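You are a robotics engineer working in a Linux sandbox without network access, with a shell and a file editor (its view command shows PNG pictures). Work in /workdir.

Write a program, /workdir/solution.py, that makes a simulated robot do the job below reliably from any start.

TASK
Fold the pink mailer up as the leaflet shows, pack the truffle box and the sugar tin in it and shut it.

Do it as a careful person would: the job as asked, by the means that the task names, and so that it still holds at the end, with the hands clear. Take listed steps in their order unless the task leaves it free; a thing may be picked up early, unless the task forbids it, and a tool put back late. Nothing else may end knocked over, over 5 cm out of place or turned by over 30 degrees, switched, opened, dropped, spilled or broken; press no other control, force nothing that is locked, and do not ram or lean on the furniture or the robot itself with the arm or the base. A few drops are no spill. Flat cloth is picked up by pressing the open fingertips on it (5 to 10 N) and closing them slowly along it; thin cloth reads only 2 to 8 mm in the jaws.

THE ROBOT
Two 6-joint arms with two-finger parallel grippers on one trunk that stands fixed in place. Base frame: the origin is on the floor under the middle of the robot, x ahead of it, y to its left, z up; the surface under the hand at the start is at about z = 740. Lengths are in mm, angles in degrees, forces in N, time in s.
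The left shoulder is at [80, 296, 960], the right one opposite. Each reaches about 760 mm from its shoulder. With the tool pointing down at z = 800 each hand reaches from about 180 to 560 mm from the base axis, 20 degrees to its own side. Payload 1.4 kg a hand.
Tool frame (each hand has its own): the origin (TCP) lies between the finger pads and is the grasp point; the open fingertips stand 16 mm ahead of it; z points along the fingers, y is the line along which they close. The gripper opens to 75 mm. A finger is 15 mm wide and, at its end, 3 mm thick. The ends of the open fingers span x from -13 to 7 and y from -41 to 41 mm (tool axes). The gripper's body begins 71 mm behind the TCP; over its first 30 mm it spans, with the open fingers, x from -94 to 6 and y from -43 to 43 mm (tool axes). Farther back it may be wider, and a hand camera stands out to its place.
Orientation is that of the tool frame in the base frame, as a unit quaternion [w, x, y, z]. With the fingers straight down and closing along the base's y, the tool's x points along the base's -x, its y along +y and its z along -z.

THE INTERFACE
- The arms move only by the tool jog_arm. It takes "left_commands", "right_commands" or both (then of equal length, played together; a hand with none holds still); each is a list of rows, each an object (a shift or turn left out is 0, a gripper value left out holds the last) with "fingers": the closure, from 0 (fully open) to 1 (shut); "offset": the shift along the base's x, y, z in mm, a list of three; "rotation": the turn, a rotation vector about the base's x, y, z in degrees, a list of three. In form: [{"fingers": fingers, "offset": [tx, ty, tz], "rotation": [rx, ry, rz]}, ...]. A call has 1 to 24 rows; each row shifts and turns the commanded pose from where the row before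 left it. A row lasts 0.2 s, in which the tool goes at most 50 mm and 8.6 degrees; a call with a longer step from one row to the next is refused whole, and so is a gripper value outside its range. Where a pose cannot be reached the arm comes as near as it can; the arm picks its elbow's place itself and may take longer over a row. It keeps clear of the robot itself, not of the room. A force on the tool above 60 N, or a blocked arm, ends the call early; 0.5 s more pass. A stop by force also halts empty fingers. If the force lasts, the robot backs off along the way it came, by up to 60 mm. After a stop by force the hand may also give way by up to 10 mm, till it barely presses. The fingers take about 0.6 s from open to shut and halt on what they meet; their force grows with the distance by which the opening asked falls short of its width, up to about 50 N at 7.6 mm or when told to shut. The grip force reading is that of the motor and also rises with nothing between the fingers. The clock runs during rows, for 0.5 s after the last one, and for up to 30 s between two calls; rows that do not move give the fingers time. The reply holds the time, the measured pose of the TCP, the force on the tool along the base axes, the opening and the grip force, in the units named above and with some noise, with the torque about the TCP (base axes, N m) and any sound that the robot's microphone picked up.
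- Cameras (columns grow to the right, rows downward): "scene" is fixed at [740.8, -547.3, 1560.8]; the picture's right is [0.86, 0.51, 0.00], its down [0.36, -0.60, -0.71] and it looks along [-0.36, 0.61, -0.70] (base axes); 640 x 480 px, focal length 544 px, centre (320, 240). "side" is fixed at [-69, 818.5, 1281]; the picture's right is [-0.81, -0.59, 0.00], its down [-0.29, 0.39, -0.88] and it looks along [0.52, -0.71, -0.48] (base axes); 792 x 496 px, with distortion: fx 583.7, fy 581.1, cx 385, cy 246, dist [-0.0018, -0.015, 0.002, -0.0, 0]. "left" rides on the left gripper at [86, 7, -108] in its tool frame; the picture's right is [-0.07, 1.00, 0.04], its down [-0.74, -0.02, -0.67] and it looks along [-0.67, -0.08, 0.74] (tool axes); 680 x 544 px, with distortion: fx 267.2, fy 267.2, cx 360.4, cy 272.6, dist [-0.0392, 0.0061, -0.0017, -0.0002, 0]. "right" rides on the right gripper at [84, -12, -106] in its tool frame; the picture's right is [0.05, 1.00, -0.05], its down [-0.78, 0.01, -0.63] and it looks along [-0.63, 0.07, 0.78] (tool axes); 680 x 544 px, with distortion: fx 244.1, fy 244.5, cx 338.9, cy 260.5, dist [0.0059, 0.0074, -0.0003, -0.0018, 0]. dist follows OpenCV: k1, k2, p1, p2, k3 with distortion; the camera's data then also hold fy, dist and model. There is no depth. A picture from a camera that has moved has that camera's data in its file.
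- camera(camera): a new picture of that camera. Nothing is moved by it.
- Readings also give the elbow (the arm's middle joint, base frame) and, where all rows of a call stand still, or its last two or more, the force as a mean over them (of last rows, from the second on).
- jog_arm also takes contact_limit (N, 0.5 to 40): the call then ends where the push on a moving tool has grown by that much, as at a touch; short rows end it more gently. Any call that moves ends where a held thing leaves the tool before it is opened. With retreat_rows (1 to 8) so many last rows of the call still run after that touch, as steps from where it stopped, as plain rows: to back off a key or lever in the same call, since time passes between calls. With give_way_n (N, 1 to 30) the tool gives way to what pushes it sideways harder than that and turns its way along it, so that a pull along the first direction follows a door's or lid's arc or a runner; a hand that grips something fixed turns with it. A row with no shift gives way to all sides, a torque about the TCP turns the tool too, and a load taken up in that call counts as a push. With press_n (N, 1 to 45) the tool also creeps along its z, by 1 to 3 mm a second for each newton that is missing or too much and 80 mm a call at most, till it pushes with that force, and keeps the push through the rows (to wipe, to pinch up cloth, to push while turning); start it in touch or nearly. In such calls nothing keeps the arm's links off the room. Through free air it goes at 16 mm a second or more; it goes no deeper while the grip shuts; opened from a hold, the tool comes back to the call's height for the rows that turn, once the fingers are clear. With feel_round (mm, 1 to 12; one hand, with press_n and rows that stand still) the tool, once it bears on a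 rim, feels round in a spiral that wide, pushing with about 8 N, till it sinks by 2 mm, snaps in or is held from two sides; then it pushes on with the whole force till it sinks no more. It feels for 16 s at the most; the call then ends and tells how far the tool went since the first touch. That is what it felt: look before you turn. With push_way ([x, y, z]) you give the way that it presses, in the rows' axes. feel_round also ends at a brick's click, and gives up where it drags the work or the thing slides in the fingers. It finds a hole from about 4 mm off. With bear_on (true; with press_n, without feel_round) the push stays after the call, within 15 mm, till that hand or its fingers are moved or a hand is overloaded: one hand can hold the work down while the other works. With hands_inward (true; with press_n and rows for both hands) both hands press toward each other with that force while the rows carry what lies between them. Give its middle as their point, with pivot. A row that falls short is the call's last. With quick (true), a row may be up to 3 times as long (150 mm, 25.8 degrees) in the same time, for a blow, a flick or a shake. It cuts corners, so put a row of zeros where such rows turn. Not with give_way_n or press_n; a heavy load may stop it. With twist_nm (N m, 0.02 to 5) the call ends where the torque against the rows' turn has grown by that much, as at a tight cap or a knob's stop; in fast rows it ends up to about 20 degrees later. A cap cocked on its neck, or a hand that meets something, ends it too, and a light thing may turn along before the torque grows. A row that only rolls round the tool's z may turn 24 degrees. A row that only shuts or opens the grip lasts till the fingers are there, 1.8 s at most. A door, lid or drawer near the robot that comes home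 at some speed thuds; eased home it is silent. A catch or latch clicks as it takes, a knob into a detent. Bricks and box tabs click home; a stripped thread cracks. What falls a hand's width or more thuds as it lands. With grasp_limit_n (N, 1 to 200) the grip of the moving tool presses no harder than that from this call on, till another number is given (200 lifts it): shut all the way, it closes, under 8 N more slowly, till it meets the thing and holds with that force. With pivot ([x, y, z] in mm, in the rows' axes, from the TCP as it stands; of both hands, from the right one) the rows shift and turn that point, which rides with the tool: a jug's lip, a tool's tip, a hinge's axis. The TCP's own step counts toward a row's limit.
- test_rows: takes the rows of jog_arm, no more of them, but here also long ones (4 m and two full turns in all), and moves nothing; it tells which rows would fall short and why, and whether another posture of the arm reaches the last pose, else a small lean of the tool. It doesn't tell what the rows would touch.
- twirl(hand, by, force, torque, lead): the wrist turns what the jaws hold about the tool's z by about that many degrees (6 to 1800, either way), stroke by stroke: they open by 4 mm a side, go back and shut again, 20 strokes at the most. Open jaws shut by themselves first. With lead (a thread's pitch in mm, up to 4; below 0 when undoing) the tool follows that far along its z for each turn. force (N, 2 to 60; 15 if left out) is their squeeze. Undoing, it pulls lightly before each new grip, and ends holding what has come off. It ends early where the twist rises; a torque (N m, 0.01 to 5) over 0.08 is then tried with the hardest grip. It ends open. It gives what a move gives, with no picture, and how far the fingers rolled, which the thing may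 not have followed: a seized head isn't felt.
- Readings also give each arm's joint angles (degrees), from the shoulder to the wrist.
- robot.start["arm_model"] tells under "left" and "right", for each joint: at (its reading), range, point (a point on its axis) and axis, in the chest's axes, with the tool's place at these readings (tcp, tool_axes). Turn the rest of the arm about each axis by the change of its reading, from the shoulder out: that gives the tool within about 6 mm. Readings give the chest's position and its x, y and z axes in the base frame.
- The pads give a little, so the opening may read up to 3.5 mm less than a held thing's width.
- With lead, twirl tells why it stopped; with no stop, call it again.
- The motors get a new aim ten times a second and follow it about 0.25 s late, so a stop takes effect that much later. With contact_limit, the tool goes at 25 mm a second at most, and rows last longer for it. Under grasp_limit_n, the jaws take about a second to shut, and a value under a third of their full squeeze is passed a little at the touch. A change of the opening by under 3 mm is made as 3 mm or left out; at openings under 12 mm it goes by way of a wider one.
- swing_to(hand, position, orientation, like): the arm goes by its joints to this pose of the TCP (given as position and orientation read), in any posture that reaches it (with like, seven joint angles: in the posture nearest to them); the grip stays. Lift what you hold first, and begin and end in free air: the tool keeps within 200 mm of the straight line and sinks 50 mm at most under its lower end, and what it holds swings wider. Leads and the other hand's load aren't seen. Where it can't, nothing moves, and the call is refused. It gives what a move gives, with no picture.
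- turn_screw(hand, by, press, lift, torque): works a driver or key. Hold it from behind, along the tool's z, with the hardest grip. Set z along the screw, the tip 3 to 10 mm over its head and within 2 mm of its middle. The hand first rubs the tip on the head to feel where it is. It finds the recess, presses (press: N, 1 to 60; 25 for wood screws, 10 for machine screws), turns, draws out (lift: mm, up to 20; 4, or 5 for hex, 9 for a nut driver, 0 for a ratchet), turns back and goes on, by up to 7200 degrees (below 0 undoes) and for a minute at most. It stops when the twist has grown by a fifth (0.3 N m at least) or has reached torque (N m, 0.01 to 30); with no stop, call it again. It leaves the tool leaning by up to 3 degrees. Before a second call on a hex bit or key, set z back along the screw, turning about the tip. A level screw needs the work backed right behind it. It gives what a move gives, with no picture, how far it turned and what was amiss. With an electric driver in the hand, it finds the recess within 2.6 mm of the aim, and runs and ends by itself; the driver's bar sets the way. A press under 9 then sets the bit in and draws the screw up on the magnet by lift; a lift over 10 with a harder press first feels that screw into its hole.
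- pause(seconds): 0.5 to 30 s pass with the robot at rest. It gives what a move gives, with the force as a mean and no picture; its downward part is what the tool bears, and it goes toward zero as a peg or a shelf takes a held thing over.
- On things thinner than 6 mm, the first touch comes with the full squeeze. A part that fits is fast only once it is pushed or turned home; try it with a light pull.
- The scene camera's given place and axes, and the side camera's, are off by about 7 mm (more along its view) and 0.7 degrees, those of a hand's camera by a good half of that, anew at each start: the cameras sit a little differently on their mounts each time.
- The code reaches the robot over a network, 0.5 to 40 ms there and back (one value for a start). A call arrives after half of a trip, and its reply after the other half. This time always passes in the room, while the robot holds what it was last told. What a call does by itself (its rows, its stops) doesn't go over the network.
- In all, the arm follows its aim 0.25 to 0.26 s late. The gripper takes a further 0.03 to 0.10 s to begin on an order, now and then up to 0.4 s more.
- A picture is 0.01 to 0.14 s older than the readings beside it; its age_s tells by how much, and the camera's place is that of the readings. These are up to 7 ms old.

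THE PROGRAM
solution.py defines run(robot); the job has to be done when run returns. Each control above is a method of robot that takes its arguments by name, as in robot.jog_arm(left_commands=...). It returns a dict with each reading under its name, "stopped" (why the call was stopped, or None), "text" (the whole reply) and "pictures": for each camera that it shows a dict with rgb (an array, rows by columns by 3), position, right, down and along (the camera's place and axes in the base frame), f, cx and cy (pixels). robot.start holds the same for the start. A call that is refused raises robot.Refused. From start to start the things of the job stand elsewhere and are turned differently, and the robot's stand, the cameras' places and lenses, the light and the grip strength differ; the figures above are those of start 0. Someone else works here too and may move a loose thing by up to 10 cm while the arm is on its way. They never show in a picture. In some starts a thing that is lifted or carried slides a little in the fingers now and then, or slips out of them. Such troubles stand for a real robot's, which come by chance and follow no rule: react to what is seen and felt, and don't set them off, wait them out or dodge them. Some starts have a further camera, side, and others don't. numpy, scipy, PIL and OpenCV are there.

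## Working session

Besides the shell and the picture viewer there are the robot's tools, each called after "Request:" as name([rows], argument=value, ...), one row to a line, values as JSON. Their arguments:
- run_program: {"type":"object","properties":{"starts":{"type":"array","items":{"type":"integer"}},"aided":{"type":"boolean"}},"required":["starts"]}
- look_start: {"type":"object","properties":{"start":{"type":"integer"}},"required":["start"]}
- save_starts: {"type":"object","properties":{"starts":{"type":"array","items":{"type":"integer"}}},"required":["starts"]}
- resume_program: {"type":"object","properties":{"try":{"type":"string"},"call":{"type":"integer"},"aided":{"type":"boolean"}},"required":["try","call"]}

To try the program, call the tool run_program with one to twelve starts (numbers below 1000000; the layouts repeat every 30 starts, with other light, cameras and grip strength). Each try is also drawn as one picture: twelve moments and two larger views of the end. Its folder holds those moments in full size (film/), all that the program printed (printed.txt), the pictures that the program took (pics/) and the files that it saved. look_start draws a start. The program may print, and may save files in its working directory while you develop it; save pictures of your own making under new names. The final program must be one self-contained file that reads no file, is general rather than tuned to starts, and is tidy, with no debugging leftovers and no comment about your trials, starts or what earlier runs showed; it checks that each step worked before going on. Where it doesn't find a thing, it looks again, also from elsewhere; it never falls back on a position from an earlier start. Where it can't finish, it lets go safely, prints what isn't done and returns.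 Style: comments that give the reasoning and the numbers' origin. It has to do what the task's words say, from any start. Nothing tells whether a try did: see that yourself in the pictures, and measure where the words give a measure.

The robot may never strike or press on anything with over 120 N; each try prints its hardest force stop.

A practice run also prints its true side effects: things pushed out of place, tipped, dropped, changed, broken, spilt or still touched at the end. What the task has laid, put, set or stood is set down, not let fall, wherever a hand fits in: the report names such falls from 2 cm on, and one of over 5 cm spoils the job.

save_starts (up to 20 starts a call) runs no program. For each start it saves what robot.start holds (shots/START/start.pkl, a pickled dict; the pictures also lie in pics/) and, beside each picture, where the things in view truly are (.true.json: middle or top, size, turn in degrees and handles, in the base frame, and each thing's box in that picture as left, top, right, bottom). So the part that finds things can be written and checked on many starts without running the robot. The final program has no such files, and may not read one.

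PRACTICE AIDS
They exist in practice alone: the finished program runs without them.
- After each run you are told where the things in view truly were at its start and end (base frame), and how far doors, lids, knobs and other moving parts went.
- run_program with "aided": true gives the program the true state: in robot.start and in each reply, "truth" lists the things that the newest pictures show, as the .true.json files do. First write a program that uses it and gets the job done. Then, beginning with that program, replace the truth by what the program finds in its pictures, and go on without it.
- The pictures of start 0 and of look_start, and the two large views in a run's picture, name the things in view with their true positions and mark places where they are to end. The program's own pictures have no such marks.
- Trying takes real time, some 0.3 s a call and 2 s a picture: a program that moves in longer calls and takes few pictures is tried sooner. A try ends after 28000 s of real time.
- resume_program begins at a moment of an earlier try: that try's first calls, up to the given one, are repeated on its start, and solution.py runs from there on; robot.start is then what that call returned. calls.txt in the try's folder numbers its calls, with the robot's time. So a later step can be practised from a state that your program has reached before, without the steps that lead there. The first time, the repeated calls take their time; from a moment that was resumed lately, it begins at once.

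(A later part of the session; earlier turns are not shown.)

```bash
cd /workdir/dev; cat ../src/f_table.py ../src/g_survey.py
```

```text
# ------------------------------------------------------------------------------------------------
# Seeing the goods, and what else is on the table.
# ------------------------------------------------------------------------------------------------

BOX, TIN = "truffle box", "sugar tin"
USUAL_SIZE = {BOX: vec(105, 46, 22), TIN: vec(52.5, 52.5, 19)}  # from pictures; they vary by up to 9 %
COMPASS = vec(*((cos(angle), sin(angle)) for angle in range(0, 360, 15)))


class Good:
    """The box or the tin, with its frame in the middle of its underside."""

    def __init__(self, name, size, pose):
        self.name, self.size, self.pose = name, size, pose
        rim = (COMPASS if name == TIN else COMPASS / np.abs(COMPASS).max(1, keepdims=True)) * size[:2] / 2
        self.corners = place(pose, [(*point, z) for z in (0, size[2]) for point in rim])
        self.middle = place(pose, size[2] / 2 * EZ)

    def carried(self, change):
        return Good(self.name, self.size, change @ self.pose)


def outlines_of(mask):
    outlines = cv2.findContours(mask, cv2.RETR_EXTERNAL, cv2.CHAIN_APPROX_SIMPLE)[0]
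    return [outline[:, 0] for outline in outlines if cv2.contourArea(outline) > 25]


def blobs(view, name):
    """Outlines of what is dark brown, for the box, or golden, for the tin."""
    red, green, blue = np.moveaxis(view.rgb, -1, 0)
    if name == BOX:
        brown = (red < 0.68) & (red > 1.06 * blue + 0.025) & (green > 0.94 * blue) & (red > 1.04 * green)
        # Wood is a yellower brown.  With and without it, one outline fits even if the box lies by a board.
        masks = (cv2.morphologyEx(cv2.medianBlur(mask.astype(np.uint8), 3), cv2.MORPH_CLOSE, disc(2))
                 for mask in (brown, brown & (green - blue < 0.6 * (red - green) + 0.01)))
        # Thin lines of that colour also run along the card's edges.
        return [outline for mask in masks for outline in outlines_of(
            cv2.morphologyEx(cv2.drawContours(mask, outlines_of(mask), -1, 1, -1), cv2.MORPH_OPEN, disc(3)))]
    # The rim behind the white label is thin and pale: it counts where it joins strong gold.
    yellowness = (1 - blue / green) * (red > 0.4) * (green > 0.55 * red) * (green < 1.02 * red)
    labels = cv2.connectedComponents(cv2.morphologyEx((yellowness > 0.1).astype(np.uint8), cv2.MORPH_CLOSE, disc(1)))[1]
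    return outlines_of(np.isin(labels, np.unique(labels[yellowness > 0.33])).astype(np.uint8))


def fit_good(view, outline, guess, doubt):
    """Shifts, turns and scales a good, each by about its doubt, to fit an outline.
    Gives the good and its miss as a share of the outline's size."""
    def changed(x):
        return Good(guess.name, guess.size * (1 + x[6] * doubt[6]), guess.pose @ motion(x[:6] * doubt[:6], np.zeros(3)))

    seen = (outline @ COMPASS.T).max(0) + 0.5
    fit = least_squares(lambda x: np.r_[(view.pixels(changed(x).corners) @ COMPASS.T).max(0) - seen, x],
                        np.zeros(7), max_nfev=12)
    return changed(fit.x), norm(fit.fun[:-7]) / math.sqrt(len(COMPASS)) / seen.mean()


def sightings(view, name, level):
    """What could be this good in a view, lying at this height, each with its miss.  The box may lie on its side."""
    for outline in blobs(view, name):
        on_top = view.on_level(outline, level + USUAL_SIZE[name][2] / 2)
        middle, sides, yaw = cv2.minAreaRect(on_top[:, :2].astype(np.float32))
        if 0.7 < max(sides) / USUAL_SIZE[name][0] < 2.2 and min(sides) > 18 and 150 < middle[0] < 900:
            pose = pose_of(rot_z(yaw + 90 * (sides[1] > sides[0])), (*middle, level))
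            for size in [USUAL_SIZE[name], USUAL_SIZE[name][[0, 2, 1]]][:1 + (name == BOX)]:
                good, miss = fit_good(view, outline, Good(name, size, pose), vec(20, 20, 0.01, 0.01, 0.01, 20, 0.1))
                if miss < 0.05 and 0.86 < good.size[0] / size[0] < 1.16:
                    yield good, miss
                    break


def find_good(views, name, level):
    """The sighting that most views agree with, or None.  A near view and a close fit count most."""
    found = [(good, 1 / ((miss + 0.02) * norm(view.eye - good.middle)))
             for view in views for good, miss in sightings(view, name, level)]
    scores = [own + sum(weight for other, weight in found if norm(other.middle - good.middle) < 20) for good, own in found]
    return found[int(np.argmax(scores))][0] if found else None


class Surroundings:
    """The table's front edge and the things that stand on it, other than the mailer and the goods.  Only what
    lies in the table's plane comes out in the same place when all views are projected on it."""

    def __init__(self, views, mailer, goods):
        self.level = mailer.middle[2] - HALF_CARD
        points = map_points(self.level)
        bare = mailer.distance(points.reshape(-1, 3)).reshape(MAP_SHAPE) > 10
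        layers = []
        for view in views:
            hidden, pixels = view.hidden.copy(), view.pixels(points)
            for good in goods:
                cv2.fillConvexPoly(hidden, cv2.convexHull(view.pixels(1.4 * good.corners - 0.4 * good.middle).astype(int)), 1)
            rgb = np.dstack([sample(channel, pixels) for channel in np.moveaxis(view.rgb, -1, 0)])
            rgb[(sample(hidden, pixels, 1) > 0.5) | ~bare] = np.nan
            layers.append([np.ptp(rgb, axis=-1) / rgb.max(-1), *np.gradient(np.log(rgb[..., 1]))])
        colourful, *slopes = np.ma.median(np.ma.masked_invalid(layers), 0).filled(0)

        things = cv2.morphologyEx((colourful > 0.25).astype(np.uint8), cv2.MORPH_OPEN, disc(1))
        self.edge, self.inward = self.front_edge(points, np.dstack(slopes) * (cv2.dilate(things, disc(2)) == 0)[..., None])
        things = cv2.dilate(things * (self.inside(points) > 8), disc(1))
        # The leaflet's white foot shows only as a long edge that comes near its coloured drawings.
        edges = (np.hypot(*slopes) > 0.05) & (self.inside(points) > 250)
        _, labels, sizes, _ = cv2.connectedComponentsWithStats(cv2.dilate(edges.astype(np.uint8), disc(1)))
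        near = np.unique(labels[edges & (cv2.dilate(things, disc(20)) > 0)])
        things |= edges & np.isin(labels, near[sizes[near, cv2.CC_STAT_WIDTH] * MAP_CELL > 150])
        for good in goods:
            things[cdist(points.reshape(-1, 3), good.corners).min(1).reshape(MAP_SHAPE) < 22] = 0
        slim = things * (1 - cv2.dilate(cv2.erode(things, disc(6)), disc(11)))
        self.clear, self.clear_of_slim = (cv2.distanceTransform(1 - mask, cv2.DIST_L2, 5) * MAP_CELL for mask in (things, slim))

    @staticmethod
    def front_edge(points, slopes):
        """The straight line across the robot's front along which brightness changes most."""
        best = (-1, None, None)
        for angle in steps(-36, 36, 0.4):
            inward = vec(cos(angle), sin(angle), 0)
            across = np.abs(slopes @ inward[:2]) - np.abs(slopes @ vec(-inward[1], inward[0]))
            votes, lines = np.histogram(points @ inward / inward[0], 90, (100, 460), weights=np.clip(across, -0.02, 0.02))
            best = max(best, (votes.max(), lines[votes.argmax() + 1] * inward[0], inward), key=lambda entry: entry[0])
        return best[1:]

    def inside(self, points):
        """How far points lie behind the table's front edge."""
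        return points @ self.inward - self.edge

    def distance(self, points, slim=False):
        """How far points are from the nearest thing, seen from above."""
        cells = ((points[..., :2] - MAP_CORNER) / MAP_CELL)[..., ::-1]
        return sample(self.clear_of_slim if slim else self.clear, cells, 100) - MAP_CELL / 2

    def room(self, points):
        """Their distance in space.  Apart from the leaflet, which leans away, the slim things are up to 65 mm
        high and the broad ones up to 50."""
        return np.min([np.hypot(np.maximum(self.distance(points, slim), 0), np.maximum(points[:, 2] - self.level - height, 0))
                       for slim, height in ((False, 50), (True, 65))], 0)


# ------------------------------------------------------------------------------------------------
# Looking round.
# ------------------------------------------------------------------------------------------------

CAMERA_PLACE = vec(86, 0, -108)
CLEAR_SIGHT = unit((-0.45, 0, 0.89))  # the middle of what the hand does not hide from its camera


def sighting(target, axes, distance, gap=OPEN):
    """The aim from which the hand's camera sees a point from this far."""
    return Aim(target - distance * axes @ CLEAR_SIGHT + axes @ (TIP - CAMERA_PLACE), axes, gap)


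def calibration_aims(rig, arm, count=9):
    """Postures that show the blank and differ as much as they can, in a short round."""
    target = rig.mailer.point(0, 50, 0)
    homeward = heading(arm_root(arm.side) - target)
    choices = [sighting(target, tool_axes(homeward + turn, lean), distance) for turn in range(-100, 101, 25)
               for lean in itertools.product((-35, -15, 5, 25), (-35, -12, 12, 35)) for distance in (290, 370)]
    choices = [aim for aim in choices if aim.point[2] > rig.table + 120 and 260 < aim.point[0] < 540
               and rig.room(arm, aim, rig.other(arm).aim) > 20]
    joints = vec(arm.joints, *(arm.joints_for(aim)[0] for aim in choices))
    apart, picked = cdist(*[joints * vec(3, 2, 1.5, 1, 1.2, 0.6)] * 2), [0]
    for _ in range(min(count, len(choices))):
        picked.append(int(apart[picked].min(0).argmax()))
    tour = [picked.pop(0)]
    while picked:
        tour.append(picked.pop(int(np.abs(joints[picked] - joints[tour[-1]]).max(1).argmin())))
    return [choices[i - 1] for i in tour[1:]]


def adopt_calibration(rig, views, touches=()):
    calibrations, blank, miss = calibrate(views, touches, rig.mailer.pose)
    debug("calibrated", len(views), miss)
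    if miss > 2.8:  # twice what the joints' play explains
        raise Trouble("the pictures of the blank do not agree")
    for view in (*views, *touches):
        view.pose = blank @ inverse(rig.mailer.pose) @ view.pose
    rig.mailer = Mailer(blank)
    for arm in rig.arms:
        arm.calibration = calibrations[arm.side]
        arm.aim_here()


def fitted(view, blank):
    """Fits a view's pose to the blank.  Gives the view in a list, which is empty if it does not fit."""
    fit_mailer([view], blank, 0.01)
    return [view] if fit_mailer([view], blank, 0.01)[1] > 0.65 else []


def touch_blank(rig, arm):
    """A view with the fingertips resting on the blank, which tells how far they are from the camera."""
    points = sorted((rig.mailer.point(x, y, HALF_CARD) for x in (-50, 0, 50) for y in (-30, 30)),
                    key=lambda point: norm(point - arm_root(arm.side)))
    hold = choose((aim for point in points for aim in presses(rig, arm, point, 3, 0)), lambda aim: [rig.room(arm, aim)])
    rig.travel(arm, hold.slack(40 * EZ))
    rig.move(arm, hold.slack(), hold.but(force=-3 * EZ), speed=10)
    view = rig.view(arm)
    view.doubt, expected = view.doubt * 2, view.eye
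    rig.move(arm, hold.slack(), hold.slack(60 * EZ))
    rig.park(arm)
    if not fitted(view, rig.mailer) or norm(view.eye - expected) > 10:
        raise Trouble("the blank is not where it was")
    return view


def survey(rig):
    """Finds the blank, calibrates arms and cameras on it, and maps the table."""
    pose, score = search_blank(rig.all_views(), 741.5)
    if score < 0.4:
        raise Trouble("the flat blank is not to be seen")
    rig.mailer, views = Mailer(pose), []
    rig.park(*rig.arms)
    for arm in rig.arms:
        for aim in calibration_aims(rig, arm):
            rig.travel(arm, aim)
            view = rig.view(arm)
            yaw = round(heading(rig.mailer.axes[:, 0]))
            seen = search_blank([view], rig.mailer.middle[2], range(yaw - 9, yaw + 10, 3))[0]
            view.pose, view.doubt = rig.mailer.pose @ inverse(seen) @ view.pose, vec(8, 8, 8, 2, 2, 2)
            views += fitted(view, rig.mailer)
        rig.park(arm)
    if min(sum(view.side == side for view in views) for side in SIDES) < 5:
        raise Trouble("too few pictures show the blank clearly")
    adopt_calibration(rig, views)
    adopt_calibration(rig, views, [touch_blank(rig, arm) for arm in rig.arms])
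    map_table(rig, views)


def map_table(rig, views):
    """Finds the goods and whatever else is on the table."""
    now = [*map(rig.view, rig.arms)]
    for name in rig.fixed_cameras:
        view = rig.fixed_view(name)
        view.doubt = view.doubt * 2
        if fitted(view, rig.mailer):
            rig.fixed_poses[name] = view.pose
            now.append(view)
    for name in (BOX, TIN):
        if good := find_good(views + now, name, rig.table):
            rig.goods[name] = good
        else:
            seek(rig, name, rig.mailer.middle)
    earlier = list(rig.goods.values())
    follow_goods(rig, now)
    rig.surroundings = Surroundings(views + now, rig.mailer, [*earlier, *rig.goods.values()])


def follow_goods(rig, views):
    """Notes where a good has gone if someone has moved it."""
    for name, good in rig.goods.items():
        seen = find_good(views, name, rig.table)
        if seen and 20 < norm(seen.middle - good.middle) < 130:
            debug("moved", name, good.middle, seen.middle)
            rig.goods[name] = seen


def look(rig, *arms, shift=4, creases=()):
    """Measures the mailer anew from where these hands are, and corrects their own places by the same fit.
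    Gives their views."""
    views = [*map(rig.view, arms), *map(rig.fixed_view, ["scene"] if creases else [])]
    given = [view.pose for view in views]
    for leeway in (1, 2.5):
        for view, pose in zip(views, given):
            view.pose, view.doubt = pose, view.doubt * leeway
        mailer, share = (measure if creases else fit_mailer)(views, rig.mailer, shift * leeway, creases)
        if share > 0.62:
            break
    if share < 0.45:
        raise Trouble("the mailer is not as it was expected")
    rig.mailer = mailer
    for arm, view, pose in zip(arms, views, given):
        arm.correction = view.pose @ inverse(pose)
    follow_goods(rig, views[len(arms):])
    debug("share %.2f" % share) if share < 0.62 else 0
    return views[:len(arms)]


def inspect(rig, creases):
    """Looks at the whole mailer with both hands' cameras."""
    for arm in rig.arms[::-1]:
        aims = (sighting(rig.mailer.point(0, 20, 60), tool_axes(180 + turn * arm.sign, (-lean, -lean * arm.sign)), distance)
                for distance in (340, 380, 300) for lean in (10, 20, 0) for turn in (45, 20, 70))
        rig.travel(arm, choose(aims, lambda aim: [rig.room(arm, aim, rig.other(arm).aim)], enough=25))
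    views = look(rig, *rig.arms, shift=8, creases=creases)
    if "lid" in creases:
        likeness, angle = lid_by_print(views, rig.mailer)
        debug("felt", "%.2f" % likeness, angle)
        if likeness > 0.6:
            rig.mailer = rig.mailer.folded({"lid": angle, "tuck flap": 180 - angle})


def relocate(rig, creases):
    """Finds the mailer anew, first from afar."""
    rig.park(*rig.arms)
    views = rig.all_views()
    rig.mailer = measure(views, search_mailer(views, rig.mailer), 8, creases)[0]
    follow_goods(rig, views)
    inspect(rig, creases)
```

```bash
cd /workdir/dev; cat ../src/j1_goods.py ../src/j2_place.py
```

```text
# ------------------------------------------------------------------------------------------------
# Handling the goods.
# ------------------------------------------------------------------------------------------------

GRIP_FORCE = {BOX: 10, TIN: 14}  # gentle, and still ten times their weight


def nearest_arms(rig, point):
    return sorted(rig.arms, key=lambda arm: norm(arm_root(arm.side) - point))


def seek(rig, name, near):
    """Looks for a good with all cameras, and then from above the table, part by part."""
    rig.park(*rig.arms)
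    views = rig.all_views()
    targets = [vec(x, y, rig.table) for y in (330, -330, 0) for x in (380, 600)]
    targets.sort(key=lambda target: norm(target - near))
    while not (good := find_good(views, name, rig.table)):
        if not targets:
            raise Trouble(f"the {name} is not to be seen")
        target = targets.pop(0)
        arm = nearest_arms(rig, target)[0]
        homeward = heading(arm_root(arm.side) - target)
        rig.bring({arm: sighting(target, tool_axes(homeward, 10 * vec(cos(homeward), sin(homeward))), 330)})
        views = [rig.view(arm)]
    rig.goods[name] = good


def grips(rig, good):
    """Ways to take a good across its width, with the fingertips 3 mm off the table.  The hand is best pitched
    by 22 degrees, as it has to be in the tray."""
    for tilt in (0,) if good.name == TIN else (0, 7, -7, 13, -13):
        for arm, pitch in itertools.product(nearest_arms(rig, good.middle), (22, 30, 14, 38)):
            homeward, lengthwise = heading(arm_root(arm.side) - good.middle), heading(good.pose[:, 0])
            for toward in homeward + vec(0, 25, -25, 50, -50, 80, -80) if good.name == TIN else (lengthwise, lengthwise + 180):
                axes = rot_z(toward) @ rot_x(tilt) @ tool_axes(0, (pitch, 0))
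                height = max(12.5 + 30 * sin(abs(tilt)), good.size[2] / 2)
                yield arm, Aim((*good.middle[:2], rig.table + height), axes, min(OPEN, good.size[1] + 24), PAD)


def pull_nearer(rig, good):
    """Draws a good that no hand can take toward the robot, with the fingertips on its top."""
    arm = nearest_arms(rig, rig.goods.pop(good.name).middle)[0]
    homeward = heading(arm_root(arm.side) - good.middle)
    ways = [90 * vec(cos(homeward + turn), sin(homeward + turn), 0) for turn in (0, 25, -25, 50, -50, 80, -80)]

    def room_of(option):
        press, way = option
        for share in (0.5, 1):
            corners = good.corners + share * way
            yield min(rig.surroundings.distance(corners).min(), rig.mailer.distance(corners).min(),
                      rig.surroundings.inside(corners).min()) - 10 * share
        yield from (rig.room(arm, aim) for aim in (press.slack(30 * EZ), press.but(way)))

    press, way = choose(itertools.product(presses(rig, arm, place(good.pose, good.size[2] * EZ), 3.5, 24), ways), room_of)
    rig.bring({arm: press.slack(30 * EZ)})
    rig.move(arm, press.slack(), press, press.but(way), press.slack(way), press.slack(way + 40 * EZ), speed=10)
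    rig.goods[good.name] = good.carried(pose_of(np.eye(3), way))


def pick_up(rig, name):
    """Takes a good from the table and gives the arm that has it.  It is sought anew just above it,
    since someone may have moved it."""
    def hover(arm, grip):
        if norm(change_between(arm.aim.pose, grip.but(50 * EZ).pose)) > 30:
            rig.bring({arm: grip.but(50 * EZ)})

    for _ in range(8):
        good = rig.goods[name]
        try:
            arm, grip = choose(grips(rig, good), lambda way: (rig.room(way[0], way[1].but(up * EZ), touching=[name]) for up in (0, 50)))
        except Trouble:
            pull_nearer(rig, good)
            continue
        hover(arm, grip)
        seen = find_good([rig.view(arm)], name, rig.table)
        debug(name, good.middle, seen and seen.middle, seen and seen.size)
        if not seen:
            seek(rig, name, good.middle)
        seen = rig.goods[name] = seen or rig.goods[name]
        turn = wrap(2 * (heading(seen.pose[:, 0]) - heading(good.pose[:, 0]))) / 2 * (name == BOX)
        if norm(seen.middle - good.middle) > 12 or abs(turn) > 8:
            continue
        grip = grip.but(point=(*seen.middle[:2], grip.point[2]), axes=rot_z(turn) @ grip.axes)
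        hover(arm, grip)
        rig.move(arm, grip.but(35 * EZ), grip, speed=12)
        show(rig, arm)
        if arm.point[2] < grip.point[2] + 8:  # or else a finger has landed on something
            rig.move(arm, grip.but(gap=0), rest=6, grasp_limit_n=GRIP_FORCE[name])
            debug("width", arm.gap)
            if abs(arm.gap - seen.size[1]) < 8:
                size = seen.size * (arm.gap + 1) / seen.size[1]
                arm.load, arm.taken_at = Good(name, size, inverse(arm.pose) @ rig.goods.pop(name).pose), grip.but(gap=arm.gap)
                rig.move(arm, arm.taken_at.but(25 * EZ), speed=15)
                check_load(rig, arm)
                return arm
        rig.move(arm, grip, grip, grip.but(50 * EZ), grasp_limit_n=200)
    raise Trouble(f"the {name} could not be picked up")


def is_held(arm):
    return abs(arm.gap - arm.load.size[1]) < 8


def check_load(rig, arm):
    """Measures how a good sits in the jaws now.  It may have slid along the pads, or out of them."""
    if not is_held(arm):
        raise Trouble(f"the {arm.load.name} has slipped out of the jaws")
    view, centred = rig.view(arm), pose_of(np.eye(3), -arm.load.middle[1] * EY)
    guess = arm.load.carried(arm.pose @ centred)
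    fits = [fit_good(view, outline, guess, vec(8, 1, 3, 1, 4, 1, 0.02)) for outline in blobs(view, guess.name)
            if norm(outline.mean(0) - view.pixels(guess.middle)) < 80]
    # The frame printed on the box would fit as well, like a box that is farther away.
    fits = [fit for fit in fits if abs((fit[0].middle - guess.middle) @ arm.pose[:3, 2]) < 9]
    good, miss = min([*fits, (guess, 0.028)], key=lambda fit: fit[1])
    debug("load", arm.load.middle, place(inverse(arm.pose), good.middle), miss)
    arm.load = good.carried(inverse(arm.pose))


def release(rig, arm, among, *aims):
    among[arm.load.name], arm.load = arm.load.carried(arm.pose), None
    rig.move(arm, *aims, speed=15, grasp_limit_n=200)


def set_down(rig, arm, grip):
    rig.bring({arm: grip.but(25 * EZ)})
    rig.move(arm, grip.but(force=-1.5 * EZ), speed=12)
    free = grip.but(gap=min(OPEN, grip.gap + 20))
    release(rig, arm, rig.goods, free, free, free.but(50 * EZ))


def find_dropped(rig, good):
    """A good has slipped out of the jaws.  If that was over the tray and it shows in there, it is packed."""
    inside = [pixel for view in map(rig.view, rig.arms) for outline in blobs(view, good.name)
              for pixel in view.on_level(outline, rig.table + 20)
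              if PANEL["base"].beyond(place(inverse(rig.mailer.pose), pixel)) < -10 and cv2.contourArea(outline) > 200]
    if len(rig.latched) == 2 and inside and PANEL["base"].beyond(place(inverse(rig.mailer.pose), good.middle)) < 30:
        rig.packed[good.name] = good
    else:
        seek(rig, good.name, good.middle)


def set_aside(rig, name, taken):
    """Moves a good to a free place near the robot, away from the points `taken`."""
    arm = pick_up(rig, name)
    grip = arm.taken_at
    good = arm.load.carried(grip.pose)
    taken = np.vstack([taken, *(other.corners for other in rig.goods.values())])
    spots = sorted((vec(x, -y * arm.sign, good.middle[2]) for x in range(260, 660, 20) for y in range(200, 560, 20)),
                   key=lambda spot: norm(spot[:2] - (430, -330 * arm.sign)))
    moves = (motion(np.r_[spot - good.middle, 0, 0, turn], good.middle) for spot in spots for turn in (0, 30, -30, 60, -60))

    def room_of(move):
        corners = place(move, good.corners)
        yield min(cdist(corners[:, :2], taken[:, :2]).min() - 14, rig.surroundings.distance(corners).min() - 18,
                  rig.surroundings.inside(corners).min() - 25)
        yield from (rig.room(arm, grip.carried(move).but(up * EZ)) for up in (0, 50))

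    set_down(rig, arm, grip.carried(choose(moves, room_of, enough=12)))


def box_stroke(mailer, arm, pitch):
    """The hand leans out of the lid's way, sets the box down and pushes it against the back wall."""
    tilt, (_, width, height) = 17, arm.load.size

    def stage(y, z, gap, at=arm.load.middle, pitch=pitch, tilt=tilt, force=(0, 0, 0)):
        axes = mailer.axes @ rot_x(tilt) @ tool_axes(90 - 90 * arm.sign, (pitch * arm.sign, 0))
        return Aim(mailer.point(0, y, z), axes, gap, at, mailer.way(*force)), mailer

    down, face = HALF_CARD + (width * sin(tilt) + height * cos(tilt)) / 2, WALL_Y - HALF_CARD - width
    pushing = partial(stage, gap=0, at=TIP, pitch=16, tilt=14)
    return [stage(-8, 112, width), stage(6, 75, width), stage(18, down + 8, width), stage(18, down, width, force=(0, 0, -1.5)),
            stage(15, down, width + 16), stage(8, down + 32, width + 16),
            pushing(-18, 45), pushing(-20, 12), pushing(face - 4, 10, force=(0, 2, 0)), pushing(-8, 14), pushing(-20, 100)]


def tin_stroke(mailer, arm, pitch, box_width):
    """The tin goes down along the front wall.  Once it has settled it is slid back to the box, which leaves
    room for the tuck flap."""
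    width, _, height = arm.load.size

    def stage(y, z, gap, force=(0, 0, 0)):
        axes = mailer.axes @ tool_axes(-90, (0, -pitch))
        return Aim(mailer.point(16 * arm.sign, y, z), axes, gap, arm.load.middle, mailer.way(*force)), mailer

    down, front = HALF_CARD + height / 2, HALF_CARD - WALL_Y + width / 2 + 1
    back = min(WALL_Y - box_width - width / 2, -18)
    return [stage(-22, 112, width), stage(-22, 56, width), stage(front, 46, width), stage(front, down, width, (0, 0, -1.5)),
            stage(front + 2, down, width + 14), stage(front + 2, down, width), stage(back, down, width, (0, 1.2, 0)),
            stage(back, down, width + 14), stage(-24, 100, width + 14)]


def pack(rig, name):
    arm = pick_up(rig, name)
    pitch = -math.degrees(math.asin(arm.aim.axes[2, 0]))
    if name == BOX:
        plans = [partial(box_stroke, arm=arm, pitch=pitch + change) for change in (0, -6, 6)]
    else:
        plans = [partial(tin_stroke, arm=arm, pitch=pitch, box_width=rig.packed[BOX].size[1]) for pitch in (22, 25, 19)]
    aims = set_up(rig, arm, plans, [], rim_holds)
    correction = arm.correction
    check_load(rig, arm)
    arm.correction = correction
    aims = [aim.but(at=arm.load.middle) if aim.gap else aim for aim in aims]
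    rig.move(arm, *aims[:4], speed=12)
    show(rig, arm); truth(rig, arm.side)
    release(rig, arm, rig.packed, aims[4], aims[4])
    truth(rig, arm.side)
    if name == TIN:
        rig.move(arm, aims[5].but(gap=0), rest=5, grasp_limit_n=GRIP_FORCE[TIN])
        rig.move(arm, aims[6].but(gap=0), speed=5, rest=1)
        show(rig, arm)
        rig.move(arm, aims[7], *aims[7:], speed=15, grasp_limit_n=200)
    else:
        rig.move(arm, *aims[5:-2], speed=10, rest=2)
        show(rig, arm)
        rig.move(arm, *aims[-2:], speed=20)
    finish_stroke(rig, arm, {})


# ------------------------------------------------------------------------------------------------
# Bringing the mailer to where both hands can work on it.
# ------------------------------------------------------------------------------------------------

BEST_DISTANCE = 418  # Farther off the hands cannot stand upright; nearer, a hard push takes them to the robot's body.
BLANK_CENTRE = vec(0, 45, 0)


def contour(mailer):
    """Points along the card's edges, in the mailer's own frame."""
    return place(inverse(mailer.pose), [place(mailer.frames[i], point) for i, point in zip(OUTLINE[0][::3], OUTLINE[1][::3])])


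def work_place(rig):
    """Square in front of the robot, as far as the things round it and the table's edge allow.  Flaps may hang
    over that edge, but a fingertip could not reach one that ends just short of it."""
    mailer, around, card = rig.mailer, rig.surroundings, contour(rig.mailer)
    ends = [(INNER_END * sign, 0, 0) for side, sign in SIDES.items() if f"{side} inner wall" in mailer.lying()]
    for_hands = [(INNER_END * sign * share, y, 0) for side, sign in SIDES.items() if f"{side} outer wall" in mailer.lying()
                 for share in (1.08, 1.2) for y in (-30, 0, 30)]
    borne = [*PANEL["base"].corners, *([(0, -108, 0), (60, -108, 0)] if "front wall" in mailer.lying() else [])]

    def cost(x, y, turn):
        pose = pose_of(rot_z(turn - 90), (x, y, mailer.middle[2]))
        lack = min(around.inside(place(pose, borne)).min(), around.distance(place(pose, card)).min() - 10, 0)
        awkward = sum(-10 < around.inside(place(pose, end)) < 16 for end in ends)
        cramped = max(20 - around.distance(place(pose, for_hands)).min(), 0) if for_hands else 0
        return abs(x - BEST_DISTANCE) + 2 * abs(y) + 8 * abs(turn) - 20 * lack + 25 * awkward + 3 * cramped, pose

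    return min(itertools.starmap(cost, itertools.product(range(330, 475, 4), range(-40, 41, 10), (0, -4, 4))),
               key=lambda entry: entry[0])[1]


def glide(first, last):
    """The poses through which the mailer slides from one to another, turning about its centre."""
    change = change_between(*(pose @ pose_of(np.eye(3), BLANK_CENTRE) for pose in (first, last)))
    count = 2 + int(max(norm(change[:3]) / 15, norm(change[3:]) / 5))
    return [motion(change * share, place(first, BLANK_CENTRE)) @ first for share in np.linspace(0, 1, count)]


def moves_to(rig, goal):
    return [pose @ inverse(rig.mailer.pose) for pose in glide(rig.mailer.pose, goal)]


def route_to(rig, goal):
    """Straight to the goal, or by way of a place to turn.  Gives the poses and the points that the card passes."""
    start, around, card = rig.mailer.pose, rig.surroundings, contour(rig.mailer)
    middle = (place(start, BLANK_CENTRE) + place(goal, BLANK_CENTRE)) / 2
    routes = [[goal]] + [[*(pose_of(pose[:3, :3], middle + (x, y, 0) - pose[:3, :3] @ BLANK_CENTRE) for pose in (start, goal)), goal]
                         for x in range(-80, 41, 20) for y in range(-120, 121, 30)]
    wanted = min(10, *(around.distance(place(pose, card)).min() for pose in (start, goal)))

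    def cost(route):
        poses = [pose for leg in zip([start, *route], route) for pose in glide(*leg)]
        swept = np.vstack([place(pose, card) for pose in poses])
        lack = min(around.distance(swept).min() - wanted, swept[:, 0].min() - 130, 0,
                   min(around.inside(place(pose, BLANK_CENTRE)) for pose in poses) - 70)
        in_way = sum(cdist(good.corners[:len(COMPASS):2], swept).min() < 15 for good in rig.goods.values())
        return len(poses) + 5 * len(route) - 20 * lack + 20 * in_way, route, swept

    return min(map(cost, routes), key=lambda entry: entry[0])[1:]


def is_at(rig, goal, slack=1):
    change = change_between(rig.mailer.pose, goal)
    return norm(change[:2]) < 7 * slack and abs(change[5]) < 1.8 * slack


def slide(rig, holds, moves):
    """Leads the holds through the mailer's moves.  The table's friction differs, so a hand that stays behind
    pushes harder; it gives way by some 5 mm a newton."""
    paths = {arm: [hold.carried(move) for move in moves] for arm, hold in holds.items()}
    ways = {arm: [way / max(norm(way), 2) for way in np.gradient([aim.point for aim in path], axis=0)] for arm, path in paths.items()}
    pushes = dict.fromkeys(holds, 1)
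    for part in [*np.array_split(range(len(moves)), 1 + (len(moves) > 4)), [-1], [-1]]:
        rig.follow({arm: [path[k].but(force=path[k].force + pushes[arm] * ways[arm][k]) for k in part]
                    for arm, path in paths.items()}, speed=15)
        lags = {arm: (path[part[-1]].point - arm.point) @ ways[arm][part[-1]] for arm, path in paths.items()}
        pushes = {arm: np.clip(pushes[arm] + 0.15 * lags[arm], 0, 6) for arm in holds}
        if part[-1] in (-1, len(moves) - 1) and max(lags.values()) < 4:
            break
    rig.mailer = rig.mailer.moved(moves[-1] @ rig.mailer.pose)


def opposite_ends(mailer):
    """Pairs of flaps that lie flat and end opposite each other, with the place along them, either way round."""
    pairs = [(f"left {part}", f"right {part}", across)
             for part, across in (("back ear", 87), ("front ear", -87), ("inner wall", 0), ("lid wing", 195))]
    for *names, across in pairs + [("front wall", "tuck flap", across) for across in (-40, 40)]:
        if set(names) <= set(mailer.lying()):
            yield from ((names, across), (names[::-1], across))


def end_holds(rig, moves, names, across):
    """A hook behind each of two flaps, and through how many of the moves both hands can follow."""
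    mailer, holds = rig.mailer, {}

    def reach(arm, hold):
        for count, move in enumerate(moves):
            beside = [other.carried(move) for other in holds.values()]
            if rig.room(arm, hold.carried(move), *beside, mailer=mailer.moved(move @ mailer.pose)) < 4:
                return count
        return len(moves)

    for arm, panel in zip(rig.arms, map(PANEL.get, names)):
        end, force = mailer.point(*panel.spot(panel.length, across)), -3.5 * mailer.way(*panel.away) - 2 * EZ
        hooks = [hook(mailer, arm, panel, 5, pitch, way_round).but(point=end, force=force)
                 for pitch in (12, 24, 36) for way_round in (1, -1)]
        hold = max(hooks, key=partial(reach, arm))
        moves, holds[arm] = moves[:reach(arm, hold)], hold
    return holds, len(moves)


def drag_to(rig, goal, slack=1):
    """Slides the flat card between both hands.  Fingertips on its top would not do: they grip it hardly better
    than the table does."""
    for _ in range(8):
        if is_at(rig, goal, slack):
            return
        poses = glide(rig.mailer.pose, goal)[:16]
        moves = [pose @ inverse(poses[0]) for pose in poses]

        def merit(option):
            """Over the table's edge a fingertip may catch on it."""
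            points = vec(*(place(move, hold.point) for hold in option[0].values() for move in moves[:option[1] + 1]))
            return [10 * option[1] - 20 - 3 * (rig.surroundings.inside(points).min() < 16)]

        def behind(hold, up):
            return hold.slack(vec(*-2 * hold.force[:2], up))

        holds, count = choose((end_holds(rig, moves, *ends) for ends in opposite_ends(rig.mailer)), merit, 10 * len(moves) - 20)
        rig.bring({arm: behind(hold, 40) for arm, hold in holds.items()})
        look(rig, *rig.arms)
        if not is_at(rig, poses[0], 2.5):
            continue
        holds = {arm: hold.carried(rig.mailer.pose @ inverse(poses[0])) for arm, hold in holds.items()}
        moves = moves_to(rig, poses[count - 1])
        rig.follow({arm: [behind(hold, 6), behind(hold, -2), hold] for arm, hold in holds.items()}, speed=10, rest=1)
        slide(rig, holds, moves)
        rig.follow({arm: [behind(hold.carried(moves[-1]), up) for up in (3, 50)] for arm, hold in holds.items()})
        look(rig, *rig.arms, shift=8)
        debug("drag", *(place(inverse(poses[0]), hold.point)[:2] for hold in holds.values()), len(moves), change_between(poses[count - 1], rig.mailer.pose)[[0, 1, 5]])


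def lead_to(rig, goal, slack=1):
    """Slides the mailer by its upright front wall."""
    for _ in range(3):
        if is_at(rig, goal, slack):
            return
        mailer, moves = rig.mailer, moves_to(rig, goal)

        def room_of(option):
            arm, lean = option
            for state in (mailer, mailer.moved(goal)):
                yield from (rig.room(arm, aim, None, state, ["front wall"]) for aim, _ in plumb_stroke(state, arm.side, lean))

        arm, lean = choose(itertools.product(nearest_arms(rig, mailer.middle), (10, 20, 30, 40, 48)), room_of)
        rig.park(rig.other(arm))
        rig.travel(arm, plumb_stroke(mailer, arm.side, lean)[0][0])
        look(rig, arm)
        (start, _), (astride, _), (grip, _) = plumb_stroke(rig.mailer, arm.side, lean)
        moves = moves_to(rig, goal)
        rig.move(arm, start, astride, grip, speed=15, rest=2)
        slide(rig, {arm: grip}, moves)
        rig.move(arm, *(aim.carried(moves[-1]) for aim in (grip, astride, astride, start)))
        look(rig, arm, shift=8, creases=["front wall"])


def settle(rig):
    """Brings the mailer to its place if it is not there, after clearing the goods from its way and from
    that of the fingers."""
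    goal = work_place(rig)
    route, swept = ([], place(rig.mailer.pose, contour(rig.mailer))) if is_at(rig, goal, 2) else route_to(rig, goal)
    ends = [(x * sign, y, 0) for side, sign in SIDES.items() if f"{side} outer wall" in rig.mailer.lying()
            for x in (240, 262) for y in range(-45, 46, 15)]
    taken = np.vstack([swept, *(place(goal, end) for end in ends)])
    if route: debug("route", [(p[:2, 3], round(heading(p[:, 0]))) for p in route])
    for name, good in list(rig.goods.items()):
        if cdist(good.corners, taken).min() < (15 if route else 6):
            set_aside(rig, name, taken)
    for pose in route:
        (lead_to if rig.mailer.angles["front wall"] > 70 else drag_to)(rig, pose, 1 if pose is goal else 2)
```

```bash
cd /workdir/dev; cat lg.sh; tail -40 ../runs/122_start51/log.txt | cut -c1-200; head -30 ../runs/122_start75/log.txt | cut -c1-200
```

```text
#!/bin/bash
# lg.sh RUN FROM [TO] : log between two patterns, lid angles only
awk -v a="$2" -v b="${3:-zzzz}" '$0~a{p=1} p&&$0~b{exit} p' $(ls -d /workdir/runs/$1 /workdir/runs/$1* 2>/dev/null | head -1)/log.txt | sed -E "s/ (${HIDE:-fw|bw|[lr][fb]e|[lr]ow|[lr]wt|[lr]iw})=-?[0-9]+//g" | grep -v "^ ('\| room [0-9]\| travel" | cut -c1-150
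 #293 near r [45. 24.6 10.5] err [0. 0.6 -0. ] push [-0. -0.1 0.2] w 40.0
 #294 hold r [45.2 24.9 2.5] err [0.3 1.5 1. ] push [-0.6 0.2 -3.7] w 40.0
 #295 hold r [44.2 26.7 4.4] err [-0.8 3.3 2.9] push [-0.8 -0.5 -17.1] w 40.0
#307 look lr [368.1 3.6] -90.5 low=49(-1) liw=37(+2)
 #308 TRUE [368, 4, 747] -91 fw=92 lfe=88 lbe=90 low=50 lwt=4 liw=31 rfe=88 rbe=90 rwt=3 riw=31
== raise the right outer wall 0
#313 look rl [366.8 5.6] -90.7
 #314 near l [-44.7 23.8 9.9] err [0.3 -0.2 -0.6] push [-0.3 -0.3 0.7] w 40.0
 #315 hold l [-44.1 24.8 2.2] err [1.2 0.6 0.7] push [-0.1 -0.1 -2.9] w 40.0
 #316 hold l [-40.6 25.9 2.9] err [4.7 1.7 1.4] push [-0.5 -0.6 -14.9] w 40.0
#328 look rl [368. 3.9] -90.5 row=50(+0) riw=31(-0)
 #329 TRUE [368, 3, 747] -91 fw=92 lfe=88 lbe=90 low=50 lwt=4 liw=31 rfe=88 rbe=90 row=50 rwt=3 riw=28
== close the right side 0
 room 1 set_up
 ('0', '1 l lfe f(-27,-18)') [-45. 12.] [-1.6 2.1 -9.7]
#333 look rl [368.2 4.3] -90.4
 #334 near l [-44.6 12.4 10.7] err [0.4 0.4 0.2] push [-0.1 -0.1 0.2] w 70.0
 #335 hold l [-42.3 13.2 1.8] err [3.1 1.5 0.3] push [-0.2 -0.3 -2.4] w 70.0
 #336 hold l [-40.2 15.9 2.3] err [5.3 4.3 0.8] push [0.6 -0.3 -18.7] w 69.7
 #339 r [89.2 48.7 48.3] err [-0.8 1.8 1.8] push [0.1 -4.8 -1.2] w 2.0
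 #340 TRUE [367, 4, 746] -91 fw=92 bw=46 lfe=88 lbe=90 low=47 lwt=4 rfe=88 rbe=90 row=49 rwt=3 riw=28 rlw=1
 #341 r [89.2 8.8 46. ] err [-0.8 1.8 1. ] push [-0.2 -0.6 -7. ] w 2.0
 #342 TRUE [367, 4, 746] -91 fw=92 bw=46 lfe=88 lbe=90 low=47 lwt=4 rfe=88 rbe=90 row=49 rwt=3 riw=28 rlw=1
#346 look l [367.6 5.5] -90.8 bw=46(-0)
 #349 l [-87.6 6.5 44.3] err [2.4 -0.6 -0.7] push [-0.1 0.2 -6.5] w 2.0
 #350 TRUE [367, 4, 746] -91 bw=46 lfe=88 lbe=89 low=47 lwt=4 liw=31 rfe=88 rbe=90 row=49 rwt=3 riw=28
 #353 l [-85.5 20. 44.8] err [4.5 -1. -0.2] push [-0.4 0.4 -7.5] w 2.0
 #354 TRUE [367, 4, 747] -91 fw=92 bw=88 lfe=88 lbe=89 low=47 lwt=4 liw=31 rfe=88 rbe=90
 #359 l [-86.5 17. 44.7] err [3.5 -4. -0.3] push [0.3 2.4 -9.3] w 2.0
 #360 TRUE [397, 11, 747] -100 fw=92 bw=87 lfe=88 lbe=99 low=46 lwt=4 liw=31 rfe=88 rbe=90
TROUBLE the mailer is not as it was expected act close_side plumb_walls set_up look look
#364 look r [418. 0.] -90.0 bw=88(+1)
 #365 TRUE [397, 11, 746] -100 bw=87 lfe=88 lbe=99 low=46 lwt=4 liw=31 rfe=90 rbe=90 row=89 rwt=9 riw=46
 travel l -3 ends 18 32 at 0/30 23 arms link-1 link-1; 24 arms link-1 link-1; 26 l liw h(-6,-68)
TROUBLE the mailer is not as it was expected persist recover relocate inspect look look
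#378 look lr [421.4 37.4] -119.4 fw=106(+14) bw=92(+48) row=86(+36) riw=40(+4)
TROUBLE the mailer is not as it was expected persist recover relocate inspect look look
#391 look lr [429.7 25. ] -117.1 fw=104(+12) bw=95(+52) row=76(+26) riw=42(+6)
TROUBLE the mailer is not as it was expected persist recover relocate inspect look look
#404 look lr [419.5 21.4] -105.7 fw=88(-4) bw=94(+51) row=50(-0) riw=98(+62)
calibrated 18 1.3958472171422283
calibrated 18 1.450744615097179
route [(array([474., 40.]), -86)]
sugar tin [468.2 -189.2 751.8] [468.7 -188.7 751.7] [53.6 53.6 19.4]
 #64 r [368.3 -34.3 12.3] err [0.5 0.1 1.3] push [-0.1 0.4 -0.9] w 75.0
width 52.6
load [-0.9 -0.3 9.4] [-1.7 0.5 10.5] 0.015074735665668956
#74 look lr [478.5 180.7] -86.3
#80 look lr [472.6 39.4] -87.3
drag [-146.3 86.5] [145.7 86.5] 11 [-1.4 -0.6 -1.3]
== lift the left back ear 0
#84 look lr [471.9 39.7] -87.2
 #85 near r [0. 83.2 11. ] err [0. -1.8 0.5] push [0.3 -0.2 0.3] w 39.8
 #86 hold r [-1. 87.4 3.1] err [-1. 0.6 1.6] push [-0.2 0.3 -3.3] w 39.5
 #87 hold r [-5.1 88.7 6.7] err [-5. 1.8 5.2] push [0.3 0.1 -22.4] w 39.5
 #89 l [-142.8 84.1 -1.3] err [3.2 -0.9 2.1] push [6.6 0.7 -3.9] w 36.7
#97 look lr [472.5 39.1] -87.3 lbe=24(-0)
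 #98 TRUE [473, 40, 744] -87 lbe=24
== fold the left back ear 0
#102 look lr [472.7 39. ] -87.3
 #103 near r [46.3 84.8 11.3] err [1.3 -0.2 0.8] push [-0.2 0.1 -0.4] w 39.8
 #104 hold r [43.1 84.1 1.9] err [-0.6 -1.2 0.4] push [0. 0.1 -2.7] w 39.8
 #105 hold r [43.3 87.5 5.5] err [-0.4 2.3 4. ] push [-0.4 0.4 -16.2] w 39.8
 #108 l [-53.3 84.9 18.6] err [2.8 -0.1 -4.3] push [0.3 -0.5 -1.7] w 36.1
 #109 TRUE [473, 40, 744] -87 lbe=154
#114 look lr [472.6 39. ] -87.4 lbe=89(-1)
 #115 TRUE [473, 40, 744] -87 lbe=90
== lift the right back ear 0
#120 look rl [472. 41.9] -87.3
 #121 near l [20.6 86.2 12.5] err [0.6 1.2 2. ] push [-0. -0. -0.6] w 40.0
```

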